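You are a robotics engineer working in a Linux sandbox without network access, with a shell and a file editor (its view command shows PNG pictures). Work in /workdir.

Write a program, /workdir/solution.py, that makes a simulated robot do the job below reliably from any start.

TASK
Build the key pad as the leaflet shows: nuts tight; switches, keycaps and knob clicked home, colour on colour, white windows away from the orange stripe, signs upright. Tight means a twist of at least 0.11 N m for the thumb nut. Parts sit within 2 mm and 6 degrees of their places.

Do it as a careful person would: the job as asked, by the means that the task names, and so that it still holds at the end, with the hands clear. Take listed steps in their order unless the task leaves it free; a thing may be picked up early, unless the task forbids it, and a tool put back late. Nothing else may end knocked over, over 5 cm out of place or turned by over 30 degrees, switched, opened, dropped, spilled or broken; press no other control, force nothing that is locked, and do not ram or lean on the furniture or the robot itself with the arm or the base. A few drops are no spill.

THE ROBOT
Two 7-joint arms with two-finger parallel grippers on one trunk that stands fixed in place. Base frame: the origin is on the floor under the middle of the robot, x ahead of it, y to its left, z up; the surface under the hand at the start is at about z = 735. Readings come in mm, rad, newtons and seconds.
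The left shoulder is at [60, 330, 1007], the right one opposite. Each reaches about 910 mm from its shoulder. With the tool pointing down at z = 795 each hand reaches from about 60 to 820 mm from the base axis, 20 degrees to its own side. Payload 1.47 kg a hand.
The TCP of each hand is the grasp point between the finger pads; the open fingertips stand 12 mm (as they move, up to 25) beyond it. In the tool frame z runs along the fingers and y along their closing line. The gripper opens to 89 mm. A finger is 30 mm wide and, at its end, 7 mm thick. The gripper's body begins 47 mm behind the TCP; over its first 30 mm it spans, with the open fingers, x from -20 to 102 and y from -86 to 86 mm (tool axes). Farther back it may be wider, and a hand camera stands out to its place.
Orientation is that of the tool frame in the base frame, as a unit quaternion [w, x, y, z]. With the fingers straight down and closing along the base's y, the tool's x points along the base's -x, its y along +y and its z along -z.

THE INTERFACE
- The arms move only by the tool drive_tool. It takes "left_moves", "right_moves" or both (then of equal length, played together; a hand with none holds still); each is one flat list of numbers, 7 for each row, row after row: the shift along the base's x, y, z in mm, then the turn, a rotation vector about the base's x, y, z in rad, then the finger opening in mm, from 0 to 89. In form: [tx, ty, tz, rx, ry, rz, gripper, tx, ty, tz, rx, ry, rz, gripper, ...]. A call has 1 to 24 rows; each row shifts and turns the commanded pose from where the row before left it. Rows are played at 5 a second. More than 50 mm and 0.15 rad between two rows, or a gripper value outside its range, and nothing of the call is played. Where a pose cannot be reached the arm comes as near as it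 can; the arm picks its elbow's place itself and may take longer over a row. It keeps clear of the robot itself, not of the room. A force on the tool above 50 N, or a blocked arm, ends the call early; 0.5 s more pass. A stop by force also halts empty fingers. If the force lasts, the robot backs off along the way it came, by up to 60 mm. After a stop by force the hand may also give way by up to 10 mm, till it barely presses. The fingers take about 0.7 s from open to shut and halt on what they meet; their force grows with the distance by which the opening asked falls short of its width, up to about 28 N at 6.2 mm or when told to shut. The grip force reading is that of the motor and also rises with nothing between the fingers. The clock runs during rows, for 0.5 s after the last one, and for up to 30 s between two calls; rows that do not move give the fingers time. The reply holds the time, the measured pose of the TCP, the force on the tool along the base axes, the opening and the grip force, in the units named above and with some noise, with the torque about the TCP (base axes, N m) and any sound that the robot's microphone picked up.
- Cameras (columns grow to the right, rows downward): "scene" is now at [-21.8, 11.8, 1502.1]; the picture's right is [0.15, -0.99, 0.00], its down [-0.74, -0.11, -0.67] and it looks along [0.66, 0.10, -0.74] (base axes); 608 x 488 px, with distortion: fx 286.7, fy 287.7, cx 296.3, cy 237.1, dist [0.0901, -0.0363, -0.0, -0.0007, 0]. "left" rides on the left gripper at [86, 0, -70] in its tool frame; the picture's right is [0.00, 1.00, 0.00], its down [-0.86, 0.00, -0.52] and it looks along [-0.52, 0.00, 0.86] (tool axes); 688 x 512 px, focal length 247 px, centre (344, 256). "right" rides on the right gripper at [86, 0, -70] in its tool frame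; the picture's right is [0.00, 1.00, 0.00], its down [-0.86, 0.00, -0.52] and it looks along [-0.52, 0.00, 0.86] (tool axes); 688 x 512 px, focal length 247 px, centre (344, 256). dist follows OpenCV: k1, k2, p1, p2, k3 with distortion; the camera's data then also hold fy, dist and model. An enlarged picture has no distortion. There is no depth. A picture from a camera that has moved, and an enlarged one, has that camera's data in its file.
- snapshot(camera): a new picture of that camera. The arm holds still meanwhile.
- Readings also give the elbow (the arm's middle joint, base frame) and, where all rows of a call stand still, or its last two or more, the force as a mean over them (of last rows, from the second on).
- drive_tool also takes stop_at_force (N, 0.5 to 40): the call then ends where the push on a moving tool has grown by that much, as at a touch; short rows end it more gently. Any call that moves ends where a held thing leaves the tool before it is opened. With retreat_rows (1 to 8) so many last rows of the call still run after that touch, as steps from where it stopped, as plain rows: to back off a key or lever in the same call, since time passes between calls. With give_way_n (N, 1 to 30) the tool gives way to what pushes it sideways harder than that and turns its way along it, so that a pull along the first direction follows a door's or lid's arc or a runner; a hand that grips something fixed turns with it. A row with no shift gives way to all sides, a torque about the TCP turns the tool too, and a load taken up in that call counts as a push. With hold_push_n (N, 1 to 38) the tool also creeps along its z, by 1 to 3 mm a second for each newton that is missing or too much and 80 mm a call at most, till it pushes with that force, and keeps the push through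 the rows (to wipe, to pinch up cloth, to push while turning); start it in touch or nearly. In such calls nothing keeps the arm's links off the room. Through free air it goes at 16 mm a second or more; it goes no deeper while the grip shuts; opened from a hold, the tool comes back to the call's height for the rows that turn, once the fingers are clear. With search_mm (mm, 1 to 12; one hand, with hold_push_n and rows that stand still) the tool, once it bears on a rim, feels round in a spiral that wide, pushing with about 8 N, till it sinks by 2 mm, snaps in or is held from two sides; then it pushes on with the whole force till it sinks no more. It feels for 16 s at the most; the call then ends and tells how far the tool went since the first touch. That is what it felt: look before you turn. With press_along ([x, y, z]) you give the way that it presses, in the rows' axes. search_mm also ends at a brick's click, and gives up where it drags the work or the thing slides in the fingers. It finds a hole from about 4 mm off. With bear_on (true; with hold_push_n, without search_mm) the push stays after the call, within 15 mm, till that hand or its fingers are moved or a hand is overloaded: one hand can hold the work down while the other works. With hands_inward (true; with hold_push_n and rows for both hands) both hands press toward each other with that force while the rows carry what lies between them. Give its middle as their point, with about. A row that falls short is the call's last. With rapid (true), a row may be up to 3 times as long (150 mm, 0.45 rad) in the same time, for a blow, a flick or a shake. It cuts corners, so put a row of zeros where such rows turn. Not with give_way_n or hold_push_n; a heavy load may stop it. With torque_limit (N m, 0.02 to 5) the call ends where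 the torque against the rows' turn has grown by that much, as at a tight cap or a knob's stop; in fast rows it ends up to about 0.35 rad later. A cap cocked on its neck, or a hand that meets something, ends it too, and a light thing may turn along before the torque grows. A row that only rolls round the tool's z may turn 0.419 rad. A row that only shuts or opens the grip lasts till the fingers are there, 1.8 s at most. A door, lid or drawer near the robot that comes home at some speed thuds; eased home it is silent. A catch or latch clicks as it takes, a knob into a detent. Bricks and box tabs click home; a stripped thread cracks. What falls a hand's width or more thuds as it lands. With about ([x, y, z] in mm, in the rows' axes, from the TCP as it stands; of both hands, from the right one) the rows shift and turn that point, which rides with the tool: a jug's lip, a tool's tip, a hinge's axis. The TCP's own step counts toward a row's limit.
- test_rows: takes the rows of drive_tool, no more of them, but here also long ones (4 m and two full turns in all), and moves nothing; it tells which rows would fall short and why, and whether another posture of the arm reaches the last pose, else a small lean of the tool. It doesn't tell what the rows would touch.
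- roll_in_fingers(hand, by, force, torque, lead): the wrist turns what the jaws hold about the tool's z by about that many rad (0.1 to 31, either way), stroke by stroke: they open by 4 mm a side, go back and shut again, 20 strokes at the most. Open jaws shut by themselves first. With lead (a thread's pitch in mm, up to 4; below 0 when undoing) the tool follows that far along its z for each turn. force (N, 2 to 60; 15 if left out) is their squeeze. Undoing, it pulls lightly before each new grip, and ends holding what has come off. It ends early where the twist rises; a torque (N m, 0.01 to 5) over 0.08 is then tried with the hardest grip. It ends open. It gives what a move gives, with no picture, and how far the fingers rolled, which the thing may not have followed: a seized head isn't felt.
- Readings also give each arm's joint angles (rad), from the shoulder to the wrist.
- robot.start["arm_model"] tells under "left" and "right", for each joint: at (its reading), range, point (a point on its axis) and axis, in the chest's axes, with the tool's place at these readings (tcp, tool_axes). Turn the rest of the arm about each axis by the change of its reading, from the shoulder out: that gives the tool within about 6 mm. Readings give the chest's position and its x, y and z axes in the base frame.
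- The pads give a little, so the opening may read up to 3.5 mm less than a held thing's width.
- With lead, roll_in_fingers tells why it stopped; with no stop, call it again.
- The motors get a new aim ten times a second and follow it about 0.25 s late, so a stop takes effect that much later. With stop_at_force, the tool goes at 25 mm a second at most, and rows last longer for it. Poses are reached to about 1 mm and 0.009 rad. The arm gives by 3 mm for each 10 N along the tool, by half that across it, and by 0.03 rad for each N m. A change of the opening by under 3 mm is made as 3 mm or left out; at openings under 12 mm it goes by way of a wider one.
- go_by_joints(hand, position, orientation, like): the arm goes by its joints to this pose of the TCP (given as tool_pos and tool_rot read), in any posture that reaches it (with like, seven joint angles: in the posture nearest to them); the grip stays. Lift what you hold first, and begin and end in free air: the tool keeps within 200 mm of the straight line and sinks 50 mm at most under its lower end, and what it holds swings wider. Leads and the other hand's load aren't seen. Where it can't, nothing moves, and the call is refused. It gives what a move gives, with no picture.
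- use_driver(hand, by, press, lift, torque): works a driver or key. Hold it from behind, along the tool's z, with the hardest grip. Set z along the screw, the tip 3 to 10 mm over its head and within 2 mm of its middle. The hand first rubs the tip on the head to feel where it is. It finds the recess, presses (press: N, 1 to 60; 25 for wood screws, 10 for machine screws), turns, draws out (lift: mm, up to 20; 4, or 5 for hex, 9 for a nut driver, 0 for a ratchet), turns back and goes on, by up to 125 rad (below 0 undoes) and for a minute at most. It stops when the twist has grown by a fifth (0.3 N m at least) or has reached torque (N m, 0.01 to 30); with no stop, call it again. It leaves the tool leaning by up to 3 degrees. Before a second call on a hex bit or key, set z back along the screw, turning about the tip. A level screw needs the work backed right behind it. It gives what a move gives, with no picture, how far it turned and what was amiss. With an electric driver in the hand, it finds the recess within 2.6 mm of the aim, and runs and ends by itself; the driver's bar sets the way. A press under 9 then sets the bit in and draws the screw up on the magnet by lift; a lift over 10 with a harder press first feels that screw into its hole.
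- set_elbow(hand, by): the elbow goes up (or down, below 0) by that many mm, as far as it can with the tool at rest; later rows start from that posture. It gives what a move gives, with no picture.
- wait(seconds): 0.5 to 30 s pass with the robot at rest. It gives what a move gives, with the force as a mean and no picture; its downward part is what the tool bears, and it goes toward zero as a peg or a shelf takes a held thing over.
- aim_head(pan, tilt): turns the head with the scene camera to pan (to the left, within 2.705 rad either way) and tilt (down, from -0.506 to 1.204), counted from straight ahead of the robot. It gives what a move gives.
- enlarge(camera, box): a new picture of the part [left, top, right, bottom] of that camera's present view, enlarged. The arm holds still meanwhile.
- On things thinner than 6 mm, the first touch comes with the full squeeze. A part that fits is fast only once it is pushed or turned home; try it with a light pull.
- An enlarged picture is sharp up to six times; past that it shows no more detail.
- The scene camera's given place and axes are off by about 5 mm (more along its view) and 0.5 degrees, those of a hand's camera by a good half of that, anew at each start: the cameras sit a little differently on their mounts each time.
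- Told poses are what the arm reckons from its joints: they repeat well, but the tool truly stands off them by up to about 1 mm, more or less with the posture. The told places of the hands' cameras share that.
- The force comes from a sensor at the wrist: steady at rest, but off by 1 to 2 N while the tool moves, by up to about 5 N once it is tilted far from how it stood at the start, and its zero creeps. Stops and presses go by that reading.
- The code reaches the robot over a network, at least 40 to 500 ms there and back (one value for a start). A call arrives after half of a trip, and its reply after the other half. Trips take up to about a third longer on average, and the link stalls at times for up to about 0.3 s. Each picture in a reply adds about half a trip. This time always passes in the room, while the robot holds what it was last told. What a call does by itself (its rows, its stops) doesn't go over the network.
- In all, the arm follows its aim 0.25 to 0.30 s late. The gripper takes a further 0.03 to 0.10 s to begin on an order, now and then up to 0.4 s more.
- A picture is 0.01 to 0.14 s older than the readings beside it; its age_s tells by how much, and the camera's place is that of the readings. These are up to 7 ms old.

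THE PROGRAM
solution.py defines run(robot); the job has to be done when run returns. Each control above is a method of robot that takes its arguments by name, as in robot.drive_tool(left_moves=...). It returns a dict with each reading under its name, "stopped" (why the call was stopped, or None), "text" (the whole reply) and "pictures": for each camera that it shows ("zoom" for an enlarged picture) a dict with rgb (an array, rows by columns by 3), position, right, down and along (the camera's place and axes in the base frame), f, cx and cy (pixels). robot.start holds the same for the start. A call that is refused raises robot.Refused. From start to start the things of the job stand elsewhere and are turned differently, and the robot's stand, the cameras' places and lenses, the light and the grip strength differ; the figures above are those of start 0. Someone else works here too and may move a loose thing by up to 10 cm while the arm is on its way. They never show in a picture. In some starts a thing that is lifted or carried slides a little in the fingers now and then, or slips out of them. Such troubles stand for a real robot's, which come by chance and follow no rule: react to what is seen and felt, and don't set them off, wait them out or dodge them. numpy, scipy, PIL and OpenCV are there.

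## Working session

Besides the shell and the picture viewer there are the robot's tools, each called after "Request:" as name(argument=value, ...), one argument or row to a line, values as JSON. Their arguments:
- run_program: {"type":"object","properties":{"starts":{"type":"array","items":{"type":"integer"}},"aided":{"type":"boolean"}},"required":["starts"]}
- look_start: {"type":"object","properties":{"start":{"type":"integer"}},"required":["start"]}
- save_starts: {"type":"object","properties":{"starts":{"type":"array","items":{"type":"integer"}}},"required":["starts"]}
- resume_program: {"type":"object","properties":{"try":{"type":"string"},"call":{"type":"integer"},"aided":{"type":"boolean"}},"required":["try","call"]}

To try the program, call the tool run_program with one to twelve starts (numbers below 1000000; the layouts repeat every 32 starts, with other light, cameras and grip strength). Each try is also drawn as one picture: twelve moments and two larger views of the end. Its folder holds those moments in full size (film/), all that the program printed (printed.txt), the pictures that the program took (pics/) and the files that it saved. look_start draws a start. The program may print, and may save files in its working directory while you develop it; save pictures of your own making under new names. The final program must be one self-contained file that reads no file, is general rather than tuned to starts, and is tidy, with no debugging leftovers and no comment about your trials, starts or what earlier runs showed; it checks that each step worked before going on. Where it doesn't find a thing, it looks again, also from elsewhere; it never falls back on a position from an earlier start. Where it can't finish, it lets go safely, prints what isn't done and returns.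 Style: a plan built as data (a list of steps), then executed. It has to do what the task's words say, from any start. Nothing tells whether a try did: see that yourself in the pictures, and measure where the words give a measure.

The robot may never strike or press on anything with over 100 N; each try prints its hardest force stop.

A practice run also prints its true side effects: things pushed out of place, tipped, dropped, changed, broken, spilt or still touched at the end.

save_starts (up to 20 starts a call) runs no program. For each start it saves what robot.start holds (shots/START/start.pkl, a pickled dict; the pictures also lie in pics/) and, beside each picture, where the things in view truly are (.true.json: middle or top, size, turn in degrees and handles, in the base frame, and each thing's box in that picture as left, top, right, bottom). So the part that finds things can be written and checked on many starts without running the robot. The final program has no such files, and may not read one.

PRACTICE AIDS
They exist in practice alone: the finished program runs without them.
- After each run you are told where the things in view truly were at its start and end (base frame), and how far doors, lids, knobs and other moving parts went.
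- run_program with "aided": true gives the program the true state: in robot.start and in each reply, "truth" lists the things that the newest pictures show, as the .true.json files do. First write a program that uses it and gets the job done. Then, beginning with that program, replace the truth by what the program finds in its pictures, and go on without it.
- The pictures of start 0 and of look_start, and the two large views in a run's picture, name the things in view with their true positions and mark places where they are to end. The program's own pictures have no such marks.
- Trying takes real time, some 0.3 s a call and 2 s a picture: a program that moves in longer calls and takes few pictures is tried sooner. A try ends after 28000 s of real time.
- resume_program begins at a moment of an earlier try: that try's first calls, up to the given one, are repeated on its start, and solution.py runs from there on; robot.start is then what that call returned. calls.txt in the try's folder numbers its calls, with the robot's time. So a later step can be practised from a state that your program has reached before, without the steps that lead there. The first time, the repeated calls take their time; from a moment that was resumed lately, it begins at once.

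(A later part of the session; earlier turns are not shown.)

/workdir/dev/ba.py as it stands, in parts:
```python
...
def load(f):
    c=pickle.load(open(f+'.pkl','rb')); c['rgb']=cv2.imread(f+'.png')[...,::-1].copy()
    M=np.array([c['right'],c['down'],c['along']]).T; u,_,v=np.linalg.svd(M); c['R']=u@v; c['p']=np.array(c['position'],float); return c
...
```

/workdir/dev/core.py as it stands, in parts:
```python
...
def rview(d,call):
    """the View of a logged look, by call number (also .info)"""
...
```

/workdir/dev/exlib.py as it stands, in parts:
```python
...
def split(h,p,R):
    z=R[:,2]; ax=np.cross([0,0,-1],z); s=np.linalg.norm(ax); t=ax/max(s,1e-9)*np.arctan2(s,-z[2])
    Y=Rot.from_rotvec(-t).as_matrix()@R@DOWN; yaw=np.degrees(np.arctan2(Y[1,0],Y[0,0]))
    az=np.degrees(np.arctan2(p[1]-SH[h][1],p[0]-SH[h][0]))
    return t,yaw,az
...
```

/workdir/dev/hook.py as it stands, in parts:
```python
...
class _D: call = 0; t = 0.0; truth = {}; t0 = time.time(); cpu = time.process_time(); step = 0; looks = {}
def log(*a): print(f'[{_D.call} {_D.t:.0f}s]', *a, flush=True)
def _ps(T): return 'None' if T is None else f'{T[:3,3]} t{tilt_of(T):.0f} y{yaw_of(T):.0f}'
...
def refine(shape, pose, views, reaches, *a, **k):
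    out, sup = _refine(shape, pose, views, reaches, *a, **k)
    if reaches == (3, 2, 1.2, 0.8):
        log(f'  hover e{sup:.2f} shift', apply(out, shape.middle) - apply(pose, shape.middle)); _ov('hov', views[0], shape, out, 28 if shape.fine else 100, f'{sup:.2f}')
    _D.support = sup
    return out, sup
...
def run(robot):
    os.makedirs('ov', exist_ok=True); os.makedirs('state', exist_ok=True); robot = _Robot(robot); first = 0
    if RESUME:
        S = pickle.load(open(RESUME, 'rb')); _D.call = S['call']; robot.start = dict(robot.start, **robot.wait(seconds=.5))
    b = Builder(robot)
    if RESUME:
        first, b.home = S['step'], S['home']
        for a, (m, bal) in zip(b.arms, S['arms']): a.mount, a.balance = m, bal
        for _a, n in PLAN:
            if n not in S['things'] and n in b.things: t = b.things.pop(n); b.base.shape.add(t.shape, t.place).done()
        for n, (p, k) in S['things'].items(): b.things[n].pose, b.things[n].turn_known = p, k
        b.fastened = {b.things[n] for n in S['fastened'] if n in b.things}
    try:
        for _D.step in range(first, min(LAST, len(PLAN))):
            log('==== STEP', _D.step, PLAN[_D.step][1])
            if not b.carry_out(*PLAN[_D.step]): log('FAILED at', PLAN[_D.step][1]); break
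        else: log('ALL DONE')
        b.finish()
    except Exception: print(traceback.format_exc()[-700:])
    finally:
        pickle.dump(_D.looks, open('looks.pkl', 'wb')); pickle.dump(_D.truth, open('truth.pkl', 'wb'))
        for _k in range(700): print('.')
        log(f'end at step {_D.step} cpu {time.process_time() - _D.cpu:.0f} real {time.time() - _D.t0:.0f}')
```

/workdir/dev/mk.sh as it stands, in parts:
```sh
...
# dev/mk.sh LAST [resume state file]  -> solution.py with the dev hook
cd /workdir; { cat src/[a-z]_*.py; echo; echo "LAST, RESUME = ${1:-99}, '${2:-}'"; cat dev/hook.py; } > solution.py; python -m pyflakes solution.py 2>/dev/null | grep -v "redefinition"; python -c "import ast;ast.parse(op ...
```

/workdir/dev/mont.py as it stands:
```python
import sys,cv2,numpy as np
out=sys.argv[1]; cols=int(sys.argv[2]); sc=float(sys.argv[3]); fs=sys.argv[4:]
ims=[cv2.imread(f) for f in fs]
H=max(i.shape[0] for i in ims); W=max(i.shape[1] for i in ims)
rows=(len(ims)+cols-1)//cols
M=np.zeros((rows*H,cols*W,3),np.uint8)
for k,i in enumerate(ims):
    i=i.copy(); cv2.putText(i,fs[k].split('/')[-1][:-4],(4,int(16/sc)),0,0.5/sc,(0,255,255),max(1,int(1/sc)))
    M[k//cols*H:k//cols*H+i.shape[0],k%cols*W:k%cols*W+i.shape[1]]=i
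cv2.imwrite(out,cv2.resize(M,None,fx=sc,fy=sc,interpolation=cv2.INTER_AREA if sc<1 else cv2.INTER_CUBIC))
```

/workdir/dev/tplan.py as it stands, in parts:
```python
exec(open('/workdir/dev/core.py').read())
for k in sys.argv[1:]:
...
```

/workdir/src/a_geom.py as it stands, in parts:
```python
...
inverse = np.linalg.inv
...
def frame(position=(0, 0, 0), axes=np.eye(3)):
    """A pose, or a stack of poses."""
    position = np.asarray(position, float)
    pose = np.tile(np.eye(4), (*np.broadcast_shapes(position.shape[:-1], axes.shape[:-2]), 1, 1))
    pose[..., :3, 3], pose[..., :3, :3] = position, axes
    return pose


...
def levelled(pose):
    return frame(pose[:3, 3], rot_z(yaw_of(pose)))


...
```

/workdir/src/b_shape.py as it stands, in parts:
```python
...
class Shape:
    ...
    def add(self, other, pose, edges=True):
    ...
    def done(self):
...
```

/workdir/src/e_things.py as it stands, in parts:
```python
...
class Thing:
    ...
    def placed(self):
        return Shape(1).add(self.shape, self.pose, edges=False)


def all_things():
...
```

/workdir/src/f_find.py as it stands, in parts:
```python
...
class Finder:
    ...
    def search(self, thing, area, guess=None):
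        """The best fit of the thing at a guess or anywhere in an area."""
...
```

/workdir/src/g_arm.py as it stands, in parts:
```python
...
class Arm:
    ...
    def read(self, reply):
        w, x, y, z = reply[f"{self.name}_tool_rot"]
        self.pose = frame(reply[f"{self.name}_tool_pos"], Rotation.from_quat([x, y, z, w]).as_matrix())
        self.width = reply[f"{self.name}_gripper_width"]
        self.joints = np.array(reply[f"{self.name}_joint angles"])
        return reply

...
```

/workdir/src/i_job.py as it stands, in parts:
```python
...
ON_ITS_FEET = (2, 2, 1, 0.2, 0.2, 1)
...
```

Request:
run_program(
  starts=[0,3,8,10],
  aided=true,
)

```text
start 0: the program ran to its end; ended at 1491 s after 1051 calls; force stops 0; side effects: none; picture: runs/017_start0/film.png
truly, at the start (base frame, mm): key pad base middle [640.0, 139.0, 752.0], turned -95.0 degrees; circuit board middle [744.0, 372.0, 762.0], turned -97.0 degrees; switch plate middle [716.0, -103.0, 753.0], turned -95.0 degrees; thumb nut middle [762.0, 8.0, 741.0], turned -156.0 degrees; thumb nut middle [554.0, 2.0, 745.0], turned 5.0 degrees; red key switch middle [797.0, 413.0, 748.0], turned -55.0 degrees; red keycap middle [615.0, -59.0, 745.0], turned -22.0 degrees; orange key switch middle [686.0, 448.0, 746.0], turned 70.0 degrees; orange keycap middle [555.0, -135.0, 745.0], turned -95.0 degrees; yellow key switch middle [787.0, 320.0, 749.0], turned 115.0 degrees; yellow keycap middle [563.0, -44.0, 745.0], turned -95.0 degrees; green key switch middle [705.0, 503.0, 743.0], turned 145.0 degrees; green keycap middle [614.0, -102.0, 745.0], turned 87.0 degrees; blue key switch middle [681.0, 372.0, 748.0], turned 89.0 degrees; blue keycap middle [611.0, -25.0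, 745.0], turned -95.0 degrees; purple key switch middle [639.0, 324.0, 754.0], turned -97.0 degrees
truly, at the end (base frame, mm): key pad base middle [416.0, 4.0, 752.0], turned -87.0 degrees; circuit board middle [415.0, 4.0, 766.0], turned -87.0 degrees; switch plate middle [415.0, 4.0, 759.0], turned -87.0 degrees; thumb nut middle [481.0, -239.0, 741.0], turned -99.0 degrees; thumb nut middle [554.0, 2.0, 745.0], turned 5.0 degrees; red keycap middle [616.0, -59.0, 745.0], turned -22.0 degrees; orange key switch middle [686.0, 448.0, 746.0], turned 70.0 degrees; orange keycap middle [555.0, -135.0, 745.0], turned -95.0 degrees; yellow key switch middle [787.0, 320.0, 749.0], turned 115.0 degrees; yellow keycap middle [563.0, -44.0, 745.0], turned -95.0 degrees; green key switch middle [705.0, 503.0, 743.0], turned 145.0 degrees; green keycap middle [614.0, -102.0, 745.0], turned 87.0 degrees; blue key switch middle [681.0, 372.0, 748.0], turned 89.0 degrees; blue keycap middle [611.0, -25.0, 745.0], turned -95.0 degrees; purple key switch middle [639.0, 324.0, 754.0], turned -97.0 degrees; purple keycap middle [575.0, -88.0, 745.0], turned 32.0 degrees
48s]     in hand w18.8 s1.03/1.04 known  [0.3 0.  0.2] [ 0.1 -0.4  0.1]
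[1022 1448s]     refit base e0.66 [0.  0.  0.1] dyaw -0.0
[1022 1448s]   lined up [ 0.1 -0.1 11.1] rise 0.0
[1023 1452s]    drive {'stop_at_force': 5} [411.9, 76.3, 793.9] F [0.7, 1.0, 0.6] w 18.8  the force on the tool changed 
[1023 1452s]   lowered on base [ 0.  -0.1  5.2]
[1027 1457s] -- state (cpu 247 real 3175)
[1033 1464s] locate left nut r s1.11 known [411.8  77.2 765.8] t0 y30 moved [-0.1  1.1  0.9] OFFSET [0.6 5.9 0.2] | err [-0.2  0.2 -0.2] true t0 y-70.0
[1034 1464s]   grasp worth 40 w19+10 lean 0 rel 0 at [-0.   0.  28.1] strain -0.27 roll -64 way 1
[1036 1467s]   hover e0.89 shift [ 0.3  0.3 -0.1]
[1041 1475s]     in hand w18.8 s0.88/1.11 known  [ 0.5 -0.   1.1] [ 1.5 -0.6 -0.8]
[1044 1480s]   lined up [-0.1  0.8  5. ] rise 0.0
[1045 1482s]    drive {'stop_at_force': 5} [479.8, -239.3, 762.7] F [0.7, 0.4, 0.8] w 18.8  the force on the tool changed b
[1045 1482s]   lowered on table [ 480. -240.  735.] t0 y0 [-0.1  0.5  0.2]
[1047 1485s] FAILED at left nut
.
.
.
.
.
.
.
.
.
.
.
.
.
.
.
.
.
.
.
.
.
.
.
.
.
.
.
.
.
.
.
.
.
.
.
.
.
.
.
.
.
.
.
.
.
.
.
.
.
.
.
.
.
.
.
.
.
.
.
.
.
.
.
.
.
.
.
.
.
.
.
.
.
.
.
.
.
.
.
.
.
.
.
.
.
.
.
.
.
.
.
.
.
.
.
.
.
.
.
.
.
.
.
.
.
.
.
.
.
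.
.
.
.
.
.
.
.
.
.
.
.
.
.
.
.
.
.
.
.
.
.
.
.
.
.
.
.
.
.
.
.
.
.
.
.
.
.
.
.
.
.
.
.
.
.
.
.
.
.
.
.
.
.
.
.
.
.
.
.
.
.
.
.
.
.
.
.
.
.
.
.
.
.
.
.
.
.
.
.
.
.
.
.
.
.
.
.
.
.
.
.
.
.
.
.
.
.
.
.
.
.
.
.
.
.
.
.
.
.
.
.
.
.
.
.
.
.
.
.
.
.
.
.
.
.
.
.
.
.
.
.
.
.
.
.
.
.
.
.
.
.
.
.
.
.
.
.
.
.
.
.
.
.
.
.
.
.
.
.
.
.
.
.
.
.
.
.
.
.
.
.
.
.
.
.
.
.
.
.
.
.
.
.
.
.
.
.
.
.
.
.
.
.
.
.
.
.
.
.
.
.
.
.
.
.
.
.
.
.
.
.
.
.
.
.
.
.
.
.
.
.
.
.
.
.
.
.
.
.
.
.
.
.
.
.
.
.
.
.
.
.
.
.
.
.
.
.
.
.
.
.
.
.
.
.
.
.
.
.
.
.
.
.
.
.
.
.
.
.
.
.
.
.
.
.
.
.
.
.
.
.
.
.
.
.
.
.
.
.
.
.
.
.
.
.
.
.
.
.
.
.
.
.
.
.
.
.
.
.
.
.
.
.
.
.
.
.
.
.
.
.
.
.
.
.
.
.
.
.
.
.
.
.
.
.
.
.
.
.
.
.
.
.
.
.
.
.
.
.
.
.
.
.
.
.
.
.
.
.
.
.
.
.
.
.
.
.
.
.
.
.
.
.
.
.
.
.
.
.
.
.
.
.
.
.
.
.
.
.
.
.
.
.
.
.
.
.
.
.
.
.
.
.
.
.
.
.
.
.
.
.
.
.
.
.
.
.
.
.
.
.
.
.
.
.
.
.
.
.
.
.
.
.
.
.
.
.
.
.
.
.
.
.
.
.
.
.
.
.
.
.
.
.
.
.
.
.
.
.
.
.
.
.
.
.
.
.
.
.
.
.
.
.
.
.
.
.
.
.
.
.
.
.
.
.
.
.
.
.
.
.
.
.
.
.
.
.
.
.
.
.
.
.
.
.
.
.
.
.
.
.
.
.
.
.
.
.
.
.
.
.
.
.
.
.
.
.
.
.
.
.
.
.
.
.
.
.
.
.
.
.
.
.
.
.
.
.
.
.
.
.
.
.
.
.
.
.
.
.
.
.
.
.
.
.
.
.
.
.
.
.
.
.
.
.
.
.
.
.
.
.
.
.
.
.
.
.
.
.
.
[1051 1491s] end at step 3 cpu 252 real 3235

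start 3: the program ran to its end; ended at 809 s after 495 calls; force stops 0; side effects: none; picture: runs/017_start3/film.png
truly, at the start (base frame, mm): key pad base middle [615.0, 252.0, 752.0], turned -88.0 degrees; circuit board middle [693.0, 490.0, 762.0], turned -88.0 degrees; switch plate middle [718.0, 19.0, 753.0], turned -88.0 degrees; thumb nut middle [649.0, 83.0, 745.0], turned -88.0 degrees; thumb nut middle [563.0, 93.0, 745.0], turned -8.0 degrees; red key switch middle [527.0, 463.0, 747.0], turned -170.0 degrees; red keycap middle [606.0, 39.0, 745.0], turned -88.0 degrees; orange key switch middle [582.0, 575.0, 747.0], turned 28.0 degrees; orange keycap middle [508.0, 14.0, 741.0], turned 17.0 degrees; yellow key switch middle [528.0, 401.0, 747.0], turned 16.0 degrees; yellow keycap middle [559.0, 61.0, 745.0], turned -88.0 degrees; green key switch middle [739.0, 543.0, 746.0], turned -127.0 degrees; green keycap middle [545.0, -25.0, 745.0], turned 94.0 degrees; blue key switch middle [491.0, 569.0, 742.0], turned 12.0 degrees; blue keycap middle [600.0, 98.0, 745.0], turned -57.0 degrees; purple key switch middle [597.0, 426.0, 754.0], turned -88.0 degrees
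truly, at the end (base frame, mm): key pad base middle [414.0, 5.0, 752.0], turned -92.0 degrees; circuit board middle [414.0, 5.0, 766.0], turned -92.0 degrees; switch plate middle [415.0, 5.0, 759.0], turned -92.0 degrees; thumb nut middle [481.0, -241.0, 741.0], turned -99.0 degrees; thumb nut middle [563.0, 93.0, 745.0], turned -8.0 degrees; red key switch middle [527.0, 463.0, 747.0], turned -170.0 degrees; red keycap middle [606.0, 39.0, 745.0], turned -88.0 degrees; orange key switch middle [582.0, 575.0, 747.0], turned 28.0 degrees; orange keycap middle [508.0, 14.0, 741.0], turned 17.0 degrees; yellow key switch middle [528.0, 401.0, 747.0], turned 16.0 degrees; yellow keycap middle [559.0, 61.0, 745.0], turned -88.0 degrees; green keycap middle [545.0, -25.0, 745.0], turned 94.0 degrees; blue key switch middle [491.0, 569.0, 742.0], turned 12.0 degrees; blue keycap middle [600.0, 98.0, 745.0], turned -57.0 degrees; purple key switch middle [597.0, 426.0, 754.0], turned -88.0 degrees; purple keycap middle [560.0, 15.0, 745.0], turned -88.0 degrees
9 s0.81/1.18 known  [-0.3  0.   0.3] [ 0.3 -0.4 -1.3]
[458 748s]     in hand w18.9 s0.38/0.84 known  [-0.6  0.   0.5] [ 0.3 -0.9 -0.9]
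[458 748s]     refit base e0.18 [0. 0. 0.] dyaw 0.0
left nut: the base is not where it was
[462 755s]   lined up [0.6 0.1 5. ] rise 0.0
[463 757s]   lowered on table [460. 240. 735.] t0 y155 [-0.1  0.3 -0.2]
[466 762s] -- state (cpu 139 real 1599)
[474 775s] locate left nut r s1.17 known [458.6 239.3 734.9] t0 y18 moved [-1.4 -0.4  0. ]  | err [-1.4 -0.6 -0.1] true t0 y-65.0
[475 775s]   grasp worth 95 w19+10 lean 5 rel 5 at [-0.8  0.  28. ] strain 0.69 roll 8 way 1
[477 780s]   hover e0.93 shift [ 0.2  0.2 -0.1]
[482 788s]     in hand w18.9 s1.17/1.20 known  [ 0.3 -0.   0.3] [ 0.1  0.2 -1.6]
[485 792s]     in hand w18.9 s1.13/1.20 known  [0.2 0.  0.3] [-0.   0.2 -1.2]
[485 792s]     refit base e0.08 [0. 0. 0.] dyaw 0.0
left nut: the base is not where it was
[485 792s] FAILED at left nut
[490 801s]   lined up [ 0.4 -0.4  4.8] rise 0.0
[491 803s]   lowered on table [ 480. -240.  735.] t0 y-15 [ 0.1 -0.4 -0.7]
.
.
.
.
.
.
.
.
.
.
.
.
.
.
.
.
.
.
.
.
.
.
.
.
.
.
.
.
.
.
.
.
.
.
.
.
.
.
.
.
.
.
.
.
.
.
.
.
.
.
.
.
.
.
.
.
.
.
.
.
.
.
.
.
.
.
.
.
.
.
.
.
.
.
.
.
.
.
.
.
.
.
.
.
.
.
.
.
.
.
.
.
.
.
.
.
.
.
.
.
.
.
.
.
.
.
.
.
.
.
.
.
.
.
.
.
.
.
.
.
.
.
.
.
.
.
.
.
.
.
.
.
.
.
.
.
.
.
.
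.
.
.
.
.
.
.
.
.
.
.
.
.
.
.
.
.
.
.
.
.
.
.
.
.
.
.
.
.
.
.
.
.
.
.
.
.
.
.
.
.
.
.
.
.
.
.
.
.
.
.
.
.
.
.
.
.
.
.
.
.
.
.
.
.
.
.
.
.
.
.
.
.
.
.
.
.
.
.
.
.
.
.
.
.
.
.
.
.
.
.
.
.
.
.
.
.
.
.
.
.
.
.
.
.
.
.
.
.
.
.
.
.
.
.
.
.
.
.
.
.
.
.
.
.
.
.
.
.
.
.
.
.
.
.
.
.
.
.
.
.
.
.
.
.
.
.
.
.
.
.
.
.
.
.
.
.
.
.
.
.
.
.
.
.
.
.
.
.
.
.
.
.
.
.
.
.
.
.
.
.
.
.
.
.
.
.
.
.
.
.
.
.
.
.
.
.
.
.
.
.
.
.
.
.
.
.
.
.
.
.
.
.
.
.
.
.
.
.
.
.
.
.
.
.
.
.
.
.
.
.
.
.
.
.
.
.
.
.
.
.
.
.
.
.
.
.
.
.
.
.
.
.
.
.
.
.
.
.
.
.
.
.
.
.
.
.
.
.
.
.
.
.
.
.
.
.
.
.
.
.
.
.
.
.
.
.
.
.
.
.
.
.
.
.
.
.
.
.
.
.
.
.
.
.
.
.
.
.
.
.
.
.
.
.
.
.
.
.
.
.
.
.
.
.
.
.
.
.
.
.
.
.
.
.
.
.
.
.
.
.
.
.
.
.
.
.
.
.
.
.
.
.
.
.
.
.
.
.
.
.
.
.
.
.
.
.
.
.
.
.
.
.
.
.
.
.
.
.
.
.
.
.
.
.
.
.
.
.
.
.
.
.
.
.
.
.
.
.
.
.
.
.
.
.
.
.
.
.
.
.
.
.
.
.
.
.
.
.
.
.
.
.
.
.
.
.
.
.
.
.
.
.
.
.
.
.
.
.
.
.
.
.
.
.
.
.
.
.
.
.
.
.
.
.
.
.
.
.
.
.
.
.
.
.
.
.
.
.
.
.
.
.
.
.
.
.
.
.
.
.
.
.
.
.
.
.
.
.
.
.
.
.
.
.
.
.
.
.
.
.
.
.
.
.
.
.
.
.
.
.
.
.
.
.
.
.
.
.
.
.
.
.
.
.
.
.
.
.
.
.
.
.
.
.
.
.
.
.
.
.
.
.
.
.
.
.
.
.
.
.
.
.
.
.
.
.
.
.
.
.
[495 809s] end at step 3 cpu 144 real 1673

start 8: the program ran to its end; ended at 1000 s after 774 calls; force stops 0; side effects: none; picture: runs/017_start8/film.png
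truly, at the start (base frame, mm): key pad base middle [631.0, 138.0, 752.0], turned -95.0 degrees; circuit board middle [755.0, 463.0, 758.0], turned 127.0 degrees; switch plate middle [709.0, -105.0, 753.0], turned -95.0 degrees; thumb nut middle [710.0, 11.0, 741.0], turned 171.0 degrees; thumb nut middle [643.0, -84.0, 745.0], turned -95.0 degrees; red key switch middle [577.0, 290.0, 749.0], turned -38.0 degrees; red keycap middle [599.0, -72.0, 745.0], turned -95.0 degrees; orange key switch middle [771.0, 353.0, 746.0], turned 161.0 degrees; orange keycap middle [538.0, -152.0, 745.0], turned 161.0 degrees; yellow key switch middle [640.0, 393.0, 754.0], turned -95.0 degrees; yellow keycap middle [537.0, -14.0, 745.0], turned -89.0 degrees; green key switch middle [743.0, 347.0, 748.0], turned -28.0 degrees; green keycap middle [577.0, -151.0, 745.0], turned 124.0 degrees; blue key switch middle [613.0, 505.0, 743.0], turned 41.0 degrees; blue keycap middle [603.0, -27.0, 745.0], turned -95.0 degrees; purple key switch middle [633.0, 313.0, 754.0], turned -95.0 degrees
truly, at the end (base frame, mm): key pad base middle [398.0, 12.0, 752.0], turned -88.0 degrees; circuit board middle [398.0, 11.0, 766.0], turned -88.0 degrees; switch plate middle [398.0, 11.0, 759.0], turned -88.0 degrees; thumb nut middle [710.0, 11.0, 741.0], turned 171.0 degrees; thumb nut middle [460.0, -242.0, 741.0], turned -131.0 degrees; red key switch middle [577.0, 290.0, 749.0], turned -38.0 degrees; red keycap middle [599.0, -72.0, 745.0], turned -95.0 degrees; orange keycap middle [538.0, -152.0, 745.0], turned 161.0 degrees; yellow key switch middle [640.0, 393.0, 754.0], turned -95.0 degrees; yellow keycap middle [537.0, -14.0, 745.0], turned -89.0 degrees; green keycap middle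 [577.0, -151.0, 745.0], turned 124.0 degrees; blue key switch middle [613.0, 505.0, 743.0], turned 41.0 degrees; blue keycap middle [603.0, -27.0, 745.0], turned -95.0 degrees; purple key switch middle [633.0, 313.0, 754.0], turned -95.0 degrees; purple keycap middle [547.0, -66.0, 745.0], turned 169.0 degrees; pink key switch middle [552.0, 466.0, 744.0], turned -140.0 degrees
aw -1.0
[743 955s]     in hand w18.5 s1.07/1.09 known  [-0.1 -0.  -0.2] [ 0.3 -0.   0.7]
[743 955s]     refit base e0.65 [-0.1 -0.2 -0.1] dyaw -0.1
[743 955s]   lined up [-0.1 -0.2  9.6] rise 0.0
[744 958s]    drive {'stop_at_force': 5} [389.7, 79.0, 794.0] F [-0.1, 0.4, -0.1] w 18.5  the force on the tool changed by
[744 958s]   lowered on base [-0.7 -0.   5.6]
[748 963s] -- state (cpu 197 real 2358)
[756 973s] locate left nut r s1.02 known [396.5  72.6 761.4] t1 y74 moved [-0.4  0.3 -4.6] OFFSET [0.9 0.9 0.9] | err [-0.5  0.6  0.4] true t0 y-88.0
[757 973s]   grasp worth 40 w19+10 lean 0 rel 1 at [-0.1  0.  28.6] strain -0.36 roll -51 way 1
[759 976s]   hover e0.86 shift [0.3 0.  0. ]
[764 984s]     in hand w19.5 s0.94/1.02 known  [ 0.6  0.3 -0. ] [-6.5  1.1  0. ]
[767 989s]   lined up [ 0.6 -0.1  5.4] rise 0.0
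[768 991s]    drive {'stop_at_force': 5} [461.3, -241.0, 766.7] F [-0.1, -0.4, 0.6] w 19.5  the force on the tool changed b
[768 991s]   lowered on table [ 459.9 -239.9  735.1] t1 y30 [ 0.5 -0.2 -0.8]
[770 994s] FAILED at left nut
.
.
.
.
.
.
.
.
.
.
.
.
.
.
.
.
.
.
.
.
.
.
.
.
.
.
.
.
.
.
.
.
.
.
.
.
.
.
.
.
.
.
.
.
.
.
.
.
.
.
.
.
.
.
.
.
.
.
.
.
.
.
.
.
.
.
.
.
.
.
.
.
.
.
.
.
.
.
.
.
.
.
.
.
.
.
.
.
.
.
.
.
.
.
.
.
.
.
.
.
.
.
.
.
.
.
.
.
.
.
.
.
.
.
.
.
.
.
.
.
.
.
.
.
.
.
.
.
.
.
.
.
.
.
.
.
.
.
.
.
.
.
.
.
.
.
.
.
.
.
.
.
.
.
.
.
.
.
.
.
.
.
.
.
.
.
.
.
.
.
.
.
.
.
.
.
.
.
.
.
.
.
.
.
.
.
.
.
.
.
.
.
.
.
.
.
.
.
.
.
.
.
.
.
.
.
.
.
.
.
.
.
.
.
.
.
.
.
.
.
.
.
.
.
.
.
.
.
.
.
.
.
.
.
.
.
.
.
.
.
.
.
.
.
.
.
.
.
.
.
.
.
.
.
.
.
.
.
.
.
.
.
.
.
.
.
.
.
.
.
.
.
.
.
.
.
.
.
.
.
.
.
.
.
.
.
.
.
.
.
.
.
.
.
.
.
.
.
.
.
.
.
.
.
.
.
.
.
.
.
.
.
.
.
.
.
.
.
.
.
.
.
.
.
.
.
.
.
.
.
.
.
.
.
.
.
.
.
.
.
.
.
.
.
.
.
.
.
.
.
.
.
.
.
.
.
.
.
.
.
.
.
.
.
.
.
.
.
.
.
.
.
.
.
.
.
.
.
.
.
.
.
.
.
.
.
.
.
.
.
.
.
.
.
.
.
.
.
.
.
.
.
.
.
.
.
.
.
.
.
.
.
.
.
.
.
.
.
.
.
.
.
.
.
.
.
.
.
.
.
.
.
.
.
.
.
.
.
.
.
.
.
.
.
.
.
.
.
.
.
.
.
.
.
.
.
.
.
.
.
.
.
.
.
.
.
.
.
.
.
.
.
.
.
.
.
.
.
.
.
.
.
.
.
.
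.
.
.
.
.
.
.
.
.
.
.
.
.
.
.
.
.
.
.
.
.
.
.
.
.
.
.
.
.
.
.
.
.
.
.
.
.
.
.
.
.
.
.
.
.
.
.
.
.
.
.
.
.
.
.
.
.
.
.
.
.
.
.
.
.
.
.
.
.
.
.
.
.
.
.
.
.
.
.
.
.
.
.
.
.
.
.
.
.
.
.
.
.
.
.
.
.
.
.
.
.
.
.
.
.
.
.
.
.
.
.
.
.
.
.
.
.
.
.
.
.
.
.
.
.
.
.
.
.
.
.
.
.
.
.
.
.
.
.
.
.
.
.
.
.
.
.
.
.
.
.
.
.
.
.
.
.
.
.
.
.
.
.
.
.
.
.
.
.
.
.
.
.
.
.
.
.
.
.
.
.
.
.
.
.
.
.
.
.
.
.
.
.
.
.
.
.
.
.
.
.
.
.
.
.
.
.
.
.
.
.
.
.
.
.
[774 1000s] end at step 3 cpu 203 real 2443

start 10: the program ran to its end; ended at 341 s after 226 calls; force stops 5, the hardest at 68 N; side effects: pad nut1 is still touched; picture: runs/017_start10/film.png
truly, at the start (base frame, mm): key pad base middle [661.0, 53.0, 752.0], turned -100.0 degrees; circuit board middle [787.0, 270.0, 762.0], turned -100.0 degrees; switch plate middle [714.0, -196.0, 753.0], turned -100.0 degrees; thumb nut middle [576.0, -79.0, 745.0], turned -108.0 degrees; thumb nut middle [647.0, -301.0, 741.0], turned -58.0 degrees; red key switch middle [716.0, 285.0, 748.0], turned -110.0 degrees; red keycap middle [608.0, -153.0, 745.0], turned -100.0 degrees; orange key switch middle [618.0, 272.0, 749.0], turned 56.0 degrees; orange keycap middle [580.0, -233.0, 745.0], turned 111.0 degrees; yellow key switch middle [711.0, 247.0, 746.0], turned -167.0 degrees; yellow keycap middle [567.0, -122.0, 745.0], turned -100.0 degrees; green key switch middle [739.0, 415.0, 742.0], turned -169.0 degrees; green keycap middle [600.0, -198.0, 745.0], turned -100.0 degrees; blue key switch middle [625.0, 310.0, 747.0], turned 154.0 degrees; blue keycap middle [682.0, -5.0, 755.0], turned -150.0 degrees; purple key switch middle [688.0, 377.0, 747.0], turned 157.0 degrees
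truly, at the end (base frame, mm): key pad base middle [346.0, -310.0, 752.0], turned -118.0 degrees; circuit board middle [347.0, -310.0, 766.0], turned -118.0 degrees; switch plate middle [347.0, -309.0, 759.0], turned -118.0 degrees; thumb nut middle [325.0, -402.0, 959.0], turned -98.0 degrees; thumb nut middle [647.0, -301.0, 741.0], turned -58.0 degrees; red key switch middle [716.0, 285.0, 748.0], turned -110.0 degrees; red keycap middle [608.0, -153.0, 745.0], turned -100.0 degrees; orange key switch middle [618.0, 272.0, 749.0], turned 56.0 degrees; orange keycap middle [580.0, -233.0, 745.0], turned 111.0 degrees; yellow key switch middle [711.0, 247.0, 746.0], turned -167.0 degrees; yellow keycap middle [567.0, -122.0, 745.0], turned -100.0 degrees; green key switch middle [739.0, 415.0, 742.0], turned -169.0 degrees; green keycap middle [600.0, -198.0, 745.0], turned -100.0 degrees; blue key switch middle [625.0, 310.0, 747.0], turned 154.0 degrees; blue keycap middle [441.0, -239.0, 741.0], turned -165.0 degrees; purple key switch middle [688.0, 378.0, 747.0], turned 157.0 degrees
measured one
left nut: the right hand fell short
[204 312s]    drive {} [406.3, -178.1, 786.8] F [-1.2, 0.5, -2.5] w 18.5  the force on the tool passed it
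left nut: the right hand was stopped: stopped in row 3 (right hand): the force on the tool passed its limit at 64 N (the readings are from after the stop); the commanded pose is now the measured one
left nut: the right hand fell short
[214 325s]    drive {} [407.1, -178.1, 786.7] F [-2.4, -1.0, -0.7] w 18.5  the force on the tool passed it
left nut: the right hand was stopped: stopped in row 3 (right hand): the force on the tool passed its limit at 60 N (the readings are from after the stop); the commanded pose is now the measured one
left nut: the right hand fell short
[219 331s] FAILED at left nut
[224 338s]    drive {} [406.4, -177.9, 787.1] F [-1.3, 0.1, -2.1] w 17.9  the force on the tool passed it
the right hand was stopped: stopped in row 3 (right hand): the force on the tool passed its limit at 61 N (the readings are from after the stop); the commanded pose is now the measured one
.
.
.
.
.
.
.
.
.
.
.
.
.
.
.
.
.
.
.
.
.
.
.
.
.
.
.
.
.
.
.
.
.
.
.
.
.
.
.
.
.
.
.
.
.
.
.
.
.
.
.
.
.
.
.
.
.
.
.
.
.
.
.
.
.
.
.
.
.
.
.
.
.
.
.
.
.
.
.
.
.
.
.
.
.
.
.
.
.
.
.
.
.
.
.
.
.
.
.
.
.
.
.
.
.
.
.
.
.
.
.
.
.
.
.
.
.
.
.
.
.
.
.
.
.
.
.
.
.
.
.
.
.
.
.
.
.
.
.
.
.
.
.
.
.
.
.
.
.
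.
.
.
.
.
.
.
.
.
.
.
.
.
.
.
.
.
.
.
.
.
.
.
.
.
.
.
.
.
.
.
.
.
.
.
.
.
.
.
.
.
.
.
.
.
.
.
.
.
.
.
.
.
.
.
.
.
.
.
.
.
.
.
.
.
.
.
.
.
.
.
.
.
.
.
.
.
.
.
.
.
.
.
.
.
.
.
.
.
.
.
.
.
.
.
.
.
.
.
.
.
.
.
.
.
.
.
.
.
.
.
.
.
.
.
.
.
.
.
.
.
.
.
.
.
.
.
.
.
.
.
.
.
.
.
.
.
.
.
.
.
.
.
.
.
.
.
.
.
.
.
.
.
.
.
.
.
.
.
.
.
.
.
.
.
.
.
.
.
.
.
.
.
.
.
.
.
.
.
.
.
.
.
.
.
.
.
.
.
.
.
.
.
.
.
.
.
.
.
.
.
.
.
.
.
.
.
.
.
.
.
.
.
.
.
.
.
.
.
.
.
.
.
.
.
.
.
.
.
.
.
.
.
.
.
.
.
.
.
.
.
.
.
.
.
.
.
.
.
.
.
.
.
.
.
.
.
.
.
.
.
.
.
.
.
.
.
.
.
.
.
.
.
.
.
.
.
.
.
.
.
.
.
.
.
.
.
.
.
.
.
.
.
.
.
.
.
.
.
.
.
.
.
.
.
.
.
.
.
.
.
.
.
.
.
.
.
.
.
.
.
.
.
.
.
.
.
.
.
.
.
.
.
.
.
.
.
.
.
.
.
.
.
.
.
.
.
.
.
.
.
.
.
.
.
.
.
.
.
.
.
.
.
.
.
.
.
.
.
.
.
.
.
.
.
.
.
.
.
.
.
.
.
.
.
.
.
.
.
.
.
.
.
.
.
.
.
.
.
.
.
.
.
.
.
.
.
.
.
.
.
.
.
.
.
.
.
.
.
.
.
.
.
.
.
.
.
.
.
.
.
.
.
.
.
.
.
.
.
.
.
.
.
.
.
.
.
.
.
.
.
.
.
.
.
.
.
.
.
.
.
.
.
.
.
.
.
.
.
.
.
.
.
.
.
.
.
.
.
.
.
.
.
.
.
.
.
.
.
.
.
.
.
.
.
.
.
.
.
.
.
.
.
.
.
.
.
.
.
.
.
.
.
.
.
.
.
.
.
.
.
.
.
.
.
.
.
.
.
.
.
.
.
.
.
.
.
.
.
.
.
.
.
.
.
.
.
.
.
.
.
[226 341s] end at step 3 cpu 100 real 1106
```

```bash
cd /workdir; python - <<'E'
p='dev/hook.py'; s=open(p).read()
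s=s.replace("def log(*a): print(f'[{_D.call} {_D.t:.0f}s]', *a, flush=True)","""_print = print
def log(*a):
    with open('log.txt', 'a') as f: _print(f'[{_D.call}]', *a, file=f)
def print(*a): log('!!', *a)""")
s=s.replace("        for _k in range(700): print('.')\n        log(f'end at","        _print(f'end at {_D.t:.0f}s")
s=s.replace("print(traceback.format_exc()[-700:])","log(traceback.format_exc()); _print('CRASH', traceback.format_exc()[-150:])")
open(p,'w').write(s)
E
cat > dev/lg.sh <<'E'
#!/bin/bash
# dev/lg.sh run [grep -v pattern]
f=/workdir/runs/$1/log.txt; [ -f $f ] || f=/workdir/runs/$1/printed.txt
grep -v '^\.$' $f | grep -Ev "${2:-^$}" | sed -E 's/ +/ /g; s/\[ /[/g; s/ \]/]/g; s/^(\[[0-9]+) [0-9]+s/\1/; s/the force on the tool changed.*/TOUCH/' | cut -c1-170
E
dev/lg.sh 017_start3 'state|in hand|hover|survey' | head -42; rm -f /tmp/a.png; python dev/mont.py /tmp/a.png 4 1 runs/017_start3/ov/{0458,0485}_host.jpg runs/017_start0/ov/1022_host.jpg runs/017_start8/ov/0756_loc.jpg
```

```text
[0] ==== STEP 0 base
[43] locate base l s1.14 known [614.7 251.9 733.8] t0 y-89 moved [-0.3 0.8 0.1] | err [-0.4 -0.1 -1.1] true t0 y-88.0
[44] grasp worth 100 w72+14 lean 0 rel 0 at [-0. 0. 20.6] strain -0.12 roll -81 way 1
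[54] lined up [-0.1 -0.1 4.9] rise 0.0
[55] lowered on table [400. -60. 735.] t0 y-90 [-0.1 0.1 -0.3]
[63] locate base l s0.81 known [400.4 -60.4 733.7] t0 y-90 moved [0.3 -0.5 -1.] | err [-0.5 0.6 -1.2] true t0 y-90.0
[63] ==== STEP 1 board
[69] locate board l s1.17 known [692.9 489.8 748.8] t1 y-89 moved [-1. 0.5 0.9] | err [0. -0.2 -2.4] true t0 y-88.0
[70] grasp worth 99 w56+14 lean 1 rel 0 at [0.3 0. 18.2] strain 0.57 roll -103 way 1
[81] refit base e0.70 [0.7 0.2 -0.7] dyaw -0.1
[82] lined up [0.5 0.2 19.4] rise 0.0
[83] drive {'stop_at_force': 5} [401.2, -60.1, 771.4] F [-0.6, 0.1, 0.1] w 55.9 TOUCH
[83] lowered on base [0.3 0.1 0.2]
[91] locate board l s1.10 known [400.7 -61.8 754.2] t0 y-90 moved [-0.5 -1.5 1.4] OFFSET [1.2 1.8 0.2] | err [-0.3 -0.8 -1.] true t0 y-90.0
[91] ==== STEP 2 plate
[97] locate plate l s1.04 known [718.1 19.2 748.7] t0 y-89 moved [1.1 0.5 -0.3] | err [0.1 0.2 -1.8] true t0 y-88.0
[98] grasp worth 83 w56+14 lean 0 rel 0 at [67.1 0. 21.4] strain 0.90 roll -68 way 1
[108] refit base e0.69 [0.4 -0.8 1.1] dyaw -0.0
[110] lined up [0.2 0.5 18.] rise 0.4
[111] drive {'stop_at_force': 5} [401.3, 5.4, 788.0] F [0.2, -0.2, 0.6] w 55.9 TOUCH
[113] lined up [-0. -0.1 18.] rise 0.4
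[114] drive {'stop_at_force': 5} [400.5, 5.5, 788.1] F [0.1, 0.0, 0.5] w 55.9 TOUCH
[117] lined up [0.8 0.5 17.8] rise 0.4
[118] drive {'stop_at_force': 5} [401.5, 4.7, 788.0] F [0.2, 0.2, 0.3] w 55.9 TOUCH
[122] lined up [-0.7 0.1 17.] rise 0.4
[123] drive {'stop_at_force': 5} [401.2, 6.6, 786.9] F [0.5, 0.4, -0.6] w 55.9 TOUCH
plate: the plate does not go into its place
[129] lined up [0.6 0.4 4.8] rise 0.0
[130] lowered on table [460. 240. 735.5] t0 y-60 [0.2 0.2 -0.7]
[139] locate plate l s1.22 known [460. 238.9 732.6] t1 y-60 moved [-0.2 -1. -2.2] | err [0. -0.1 -1.9] true t0 y-60.0
plate: the left hand has no grasp on the plate
[149] locate plate r s1.25 known [458.7 238.1 733.8] t0 y-60 moved [-1.4 -0.8 1.2] | err [-1.3 -0.9 -0.7] true t0 y-60.0
[150] grasp worth 91 w56+14 lean 0 rel 0 at [1.9 0. 22.1] strain 0.84 roll 65 way 1
[160] refit base e0.77 [-0.7 -1. 0.6] dyaw 0.4
[161] lined up [0.2 0.4 17.3] rise 0.0
[162] lowered on base [-0.3 0.3 -0.5]
[174] locate plate l s1.04 known [400.1 -61.4 754.6] t0 y-90 moved [-0.4 0.9 -0.6] OFFSET [0.4 -0.7 0.3] | err [-0.9 -0.4 -1.9] true t0 y-90.0
[174] ==== STEP 3 left nut
[180] locate left nut l s0.96 known [648.8 82.1 737.9] t1 y1 moved [0.8 -0. 0.2] | err [-0.1 -0.9 -1.1] true t0 y-88.0
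[181] grasp worth 100 w19+10 lean 1 rel 0 at [-0.1 0. 29.1] strain 0.44 roll 14 way 1
[191] refit base e0.80 [-0.9 -0.4 -0.2] dyaw 0.0
[193] refit base e0.84 [0.1 0.3 0.3] dyaw -0.1
```

View /tmp/a.png

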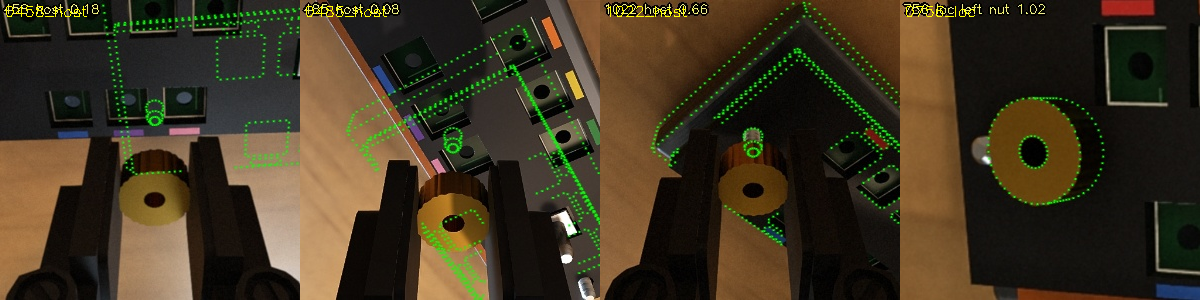

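```bash
cd /workdir; python - <<'E'
import re,glob,numpy as np,collections
for f in sorted(glob.glob('runs/017*/printed.txt')):
    E=collections.defaultdict(list)
    for l in open(f):
        m=re.search(r'locate (.*) ([lr]) s\S+ .*err \[([^\]]*)\]',l)
        if m: E[m[2],'fine' if any(k in m[1] for k in('nut','cap','switch')) else 'big'].append([float(x) for x in m[3].split()])
    print(f[5:16],*[f'{k[0]}-{k[1]} {np.median(v,0).round(1)}' for k,v in sorted(E.items())])
E
dev/lg.sh 017_start3 | sed -n '/^\[98\]/,/^\[111\]/p'; dev/lg.sh 017_start10 'state|survey' | sed -n '/STEP 3/,$p' | head -22;  dev/lg.sh 017_start0 'state|survey' | sed -n '/STEP 3/,$p' | head -14; rm -f /tmp/a.png; python dev/mont.py /tmp/a.png 3 1.3 runs/017_start3/ov/{0105_hand,0108_hand,0108_host}.jpg
```

```text
017_start0/ l-big [-0.3  0.4 -1.8] r-big [-0.8  0.  -1.9] r-fine [-0.9 -0.1 -0.9]
017_start10 l-big [ 0.1 -0.4 -1. ] r-big [-0.2 -1.   0.3] r-fine [ 0.2 -0.9  0. ]
017_start3/ l-big [-0.3 -0.1 -1.8] l-fine [-0.4 -0.3 -0.6] r-big [-1.3 -0.9 -0.7] r-fine [-1.6 -0.4 -0.4]
017_start8/ l-big [-0.3 -0.2 -1. ] l-fine [-1.  -0.4 -0.4] r-big [ 0.1  0.  -0.2] r-fine [-0.1 -0.4  0.2]
[98] grasp worth 83 w56+14 lean 0 rel 0 at [67.1 0. 21.4] strain 0.90 roll -68 way 1
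[100] hover e0.80 shift [0.2 0.8 0.1]
[105] in hand w55.9 s0.97/1.04 known [0.4 0.3 -1.1] [0.7 0.2 0.3]
[108] in hand w55.9 s0.90/0.97 known [0.3 0.3 -1.1] [0.7 0.2 0.2]
[108] refit base e0.69 [0.4 -0.8 1.1] dyaw -0.0
[110] lined up [0.2 0.5 18.] rise 0.4
[111] drive {'stop_at_force': 5} [401.3, 5.4, 788.0] F [0.2, -0.2, 0.6] w 55.9 TOUCH
[140] ==== STEP 3 left nut
[146] locate left nut r s1.23 known [575.8 -79.9 738.9] t1 y-84 moved [-0.4 0. 1.] | err [-0.2 -0.9 -0.1] true t0 y-108.0
[147] grasp worth 98 w19+10 lean 0 rel 0 at [8.8 -0. 28.] strain -0.06 roll 46 way 1
[149] hover e0.90 shift [0.2 -0.1 0.]
[154] in hand w18.8 s0.41/1.75 known [0.2 -0. 0.2] [-0.3 -0.7 -1.]
[157] in hand w18.8 s1.01/1.04 known [0.2 -0. 0.2] [-0.3 -0.5 -0.8]
[157] refit base e0.77 [0.5 0.4 0.8] dyaw 0.1
[159] in hand w18.8 s1.01/1.04 known [0.3 -0. 0.2] [-0.5 -0.5 -0.7]
[159] refit base e0.79 [-0.2 0.2 0.1] dyaw -0.1
[159] lined up [0.2 -0.1 9.7] rise 0.0
[160] drive {'stop_at_force': 5} [421.8, 64.3, 794.0] F [0.1, -0.5, 0.3] w 18.8 TOUCH
[160] lowered on base [0.3 0.2 4.9]
[168] locate left nut r s1.08 known [420.7 72.8 766.4] t0 y-53 moved [-0.2 0.5 0.4] OFFSET [0.3 5.7 0.4] | err [0.8 -1.2 0.4] true t0 y-83.0
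[169] grasp worth 40 w19+10 lean 0 rel 0 at [-0. -0. 28.4] strain -0.24 roll -1 way 1
[171] hover e0.92 shift [-0.4 0.5 -0.]
[176] in hand w19.3 s0.59/1.08 known SLID [-0.4 -0.3 2.3] [6.9 10.5 -12.]
left nut: the right hand fell short
[184] drive {} [408.2, -179.4, 786.7] F [-2.4, -1.2, -0.6] w 18.5 the force on the tool passed it
left nut: the right hand was stopped: stopped in row 3 (right hand): the force on the tool passed its limit at 68 N (the readings are from after the stop); the commanded 
left nut: the right hand fell short
[194] drive {} [406.3, -177.4, 786.8] F [-1.5, -2.3, -1.1] w 18.5 the force on the tool passed it
left nut: the right hand was stopped: stopped in row 3 (right hand): the force on the tool passed its limit at 57 N (the readings are from after the stop); the commanded 
[516] ==== STEP 3 left nut
[522] locate left nut r s1.13 known [760.8 7.4 734.5] t0 y4 moved [-1.9 -1. 2.4] | err [-1.1 -0.6 -0.5] true t0 y-156.0
[523] grasp worth 26 w19+10 lean 30 rel 30 at [14.8 0. 27.8] strain 0.93 roll -131 way 1
[525] hover e0.94 shift [0.7 0.5 0.2]
[530] in hand w18.8 s1.06/1.13 known [0.3 0. 0.8] [-0.3 0.1 -0.3]
[533] lined up [0.4 -0.4 4.9] rise 0.0
[534] lowered on table [480. -240. 735.] t0 y5 [0.2 -0.5 0.1]
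[542] locate left nut r s1.15 known [480.1 -239.8 734.4] t0 y5 moved [-0.1 0.7 -0.7] | err [-0.9 1.2 -0.6] true t0 y-154.0
[543] grasp worth 100 w19+10 lean 0 rel 0 at [0. 0. 29.] strain -0.68 roll -62 way 1
[545] hover e0.84 shift [-0.3 -0.4 0.]
[550] in hand w18.4 s1.11/1.15 known [0.2 0. 0.6] [0.3 0.2 -1.]
[553] in hand w18.4 s0.72/1.15 known [0.2 0. 0.6] [0.3 0.3 -0.9]
[553] refit base e0.82 [-0.1 1.2 0.4] dyaw 0.1
[555] in hand w18.4 s0.61/0.74 known [0.3 -0. 0.5] [0.6 0.3 -0.8]
```

View /tmp/a.png

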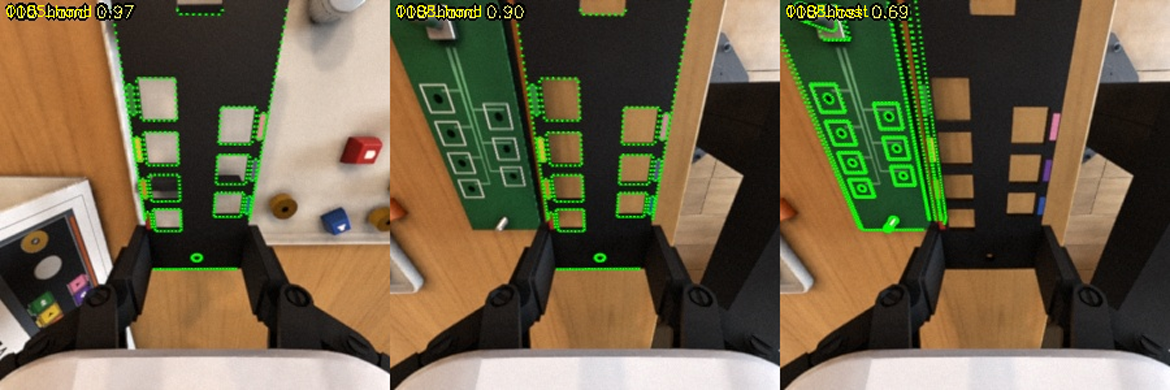

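```bash
cd /workdir; dev/lg.sh 017_start8 'state|in hand|hover' | tail -17 | head -12; cat > /tmp/t.py <<'E'
exec(open('/workdir/dev/core.py').read())
W=all_things(); b=W['base']
for n in('board','plate'): b.shape.add(W[n].shape,W[n].place).done()
for run,st,calls in(('017_start10',None,(157,)),('017_start10',None,(159,)),('017_start10',None,(165,168)),('017_start0',None,(1022,)),('017_start8',None,(753,756))):
    L=pickle.load(open(f'runs/{run}/looks.pkl','rb')); ks=sorted(L); calls=ks[ks.index(calls[-1])-len(calls)+1:ks.index(calls[-1])+1]
    st=min(int(f[:-4]) for f in os.listdir(f'runs/{run}/state') if int(f[:-4])>calls[-1]-10)
    S=pickle.load(open(f'runs/{run}/state/{st}.pkl','rb'))['things']; V=[rview(run,c) for c in calls]; n=W['left nut']
    n.pose=V[0].tool@V[0].info['grip'] if V[0].info['load'] else S['left nut'][0]; out=[]
    for dx,dy in((0,0),(6,0),(10,0),(-10,0),(19,0),(-19,0),(0,7),(0,-7),(40,0)):
        T0=levelled(S['base'][0])@frame((dx,dy,0)); T,s=refine(b.shape,T0,V,(4,2.5,1.5,1,.7),ON_ITS_FEET,screens=[n.placed()])
        out.append(f'{s:.2f}@{(inverse(S["base"][0])@T)[0,3]:.0f}')
    print(run,calls,*out)
E
python /tmp/t.py
```

```text
left nut: the base is not where it was
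[719] lined up [0. -0.7 5.1] rise 0.0
[720] lowered on table [460. -240. 735.] t0 y160 [0.2 -0.5 0.2]
[730] locate left nut l s1.19 known [458.9 -239.5 734.6] t0 y-168 moved [-1. 0.1 -0.7] | err [-1. -0.4 -0.4] true t0 y-105.0
[731] grasp worth 95 w19+10 lean 5 rel 5 at [7.3 0. 28.6] strain 0.63 roll -8 way 1
[741] refit base e0.57 [-0.4 -0.7 0.1] dyaw -1.0
[743] refit base e0.65 [-0.1 -0.2 -0.1] dyaw -0.1
[743] lined up [-0.1 -0.2 9.6] rise 0.0
[744] drive {'stop_at_force': 5} [389.7, 79.0, 794.0] F [-0.1, 0.4, -0.1] w 18.5 TOUCH
[744] lowered on base [-0.7 -0. 5.6]
[756] locate left nut r s1.02 known [396.5 72.6 761.4] t1 y74 moved [-0.4 0.3 -4.6] OFFSET [0.9 0.9 0.9] | err [-0.5 0.6 0.4] true t0 y-88.0
[757] grasp worth 40 w19+10 lean 0 rel 1 at [-0.1 0. 28.6] strain -0.36 roll -51 way 1
017_start10 [157] 0.77@0 0.40@5 0.43@10 0.51@-11 0.39@19 0.35@-18 0.45@-0 0.47@-0 0.59@39
017_start10 [159] 0.77@-0 0.45@6 0.34@10 0.52@-12 0.42@18 0.30@-19 0.47@-0 0.49@-0 0.25@38
017_start10 [165, 168] 0.79@-0 0.49@5 0.46@10 0.44@-10 0.63@19 0.53@-19 0.40@-0 0.32@-0 0.46@40
017_start0 [1022] 0.66@0 0.39@7 0.41@12 0.37@-10 0.53@19 0.41@-19 0.51@0 0.36@0 0.45@41
017_start8 [753, 756] 0.47@-0 0.63@4 0.44@10 0.44@-9 0.43@19 0.51@-19 0.33@-0 0.17@-0 0.34@41
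```

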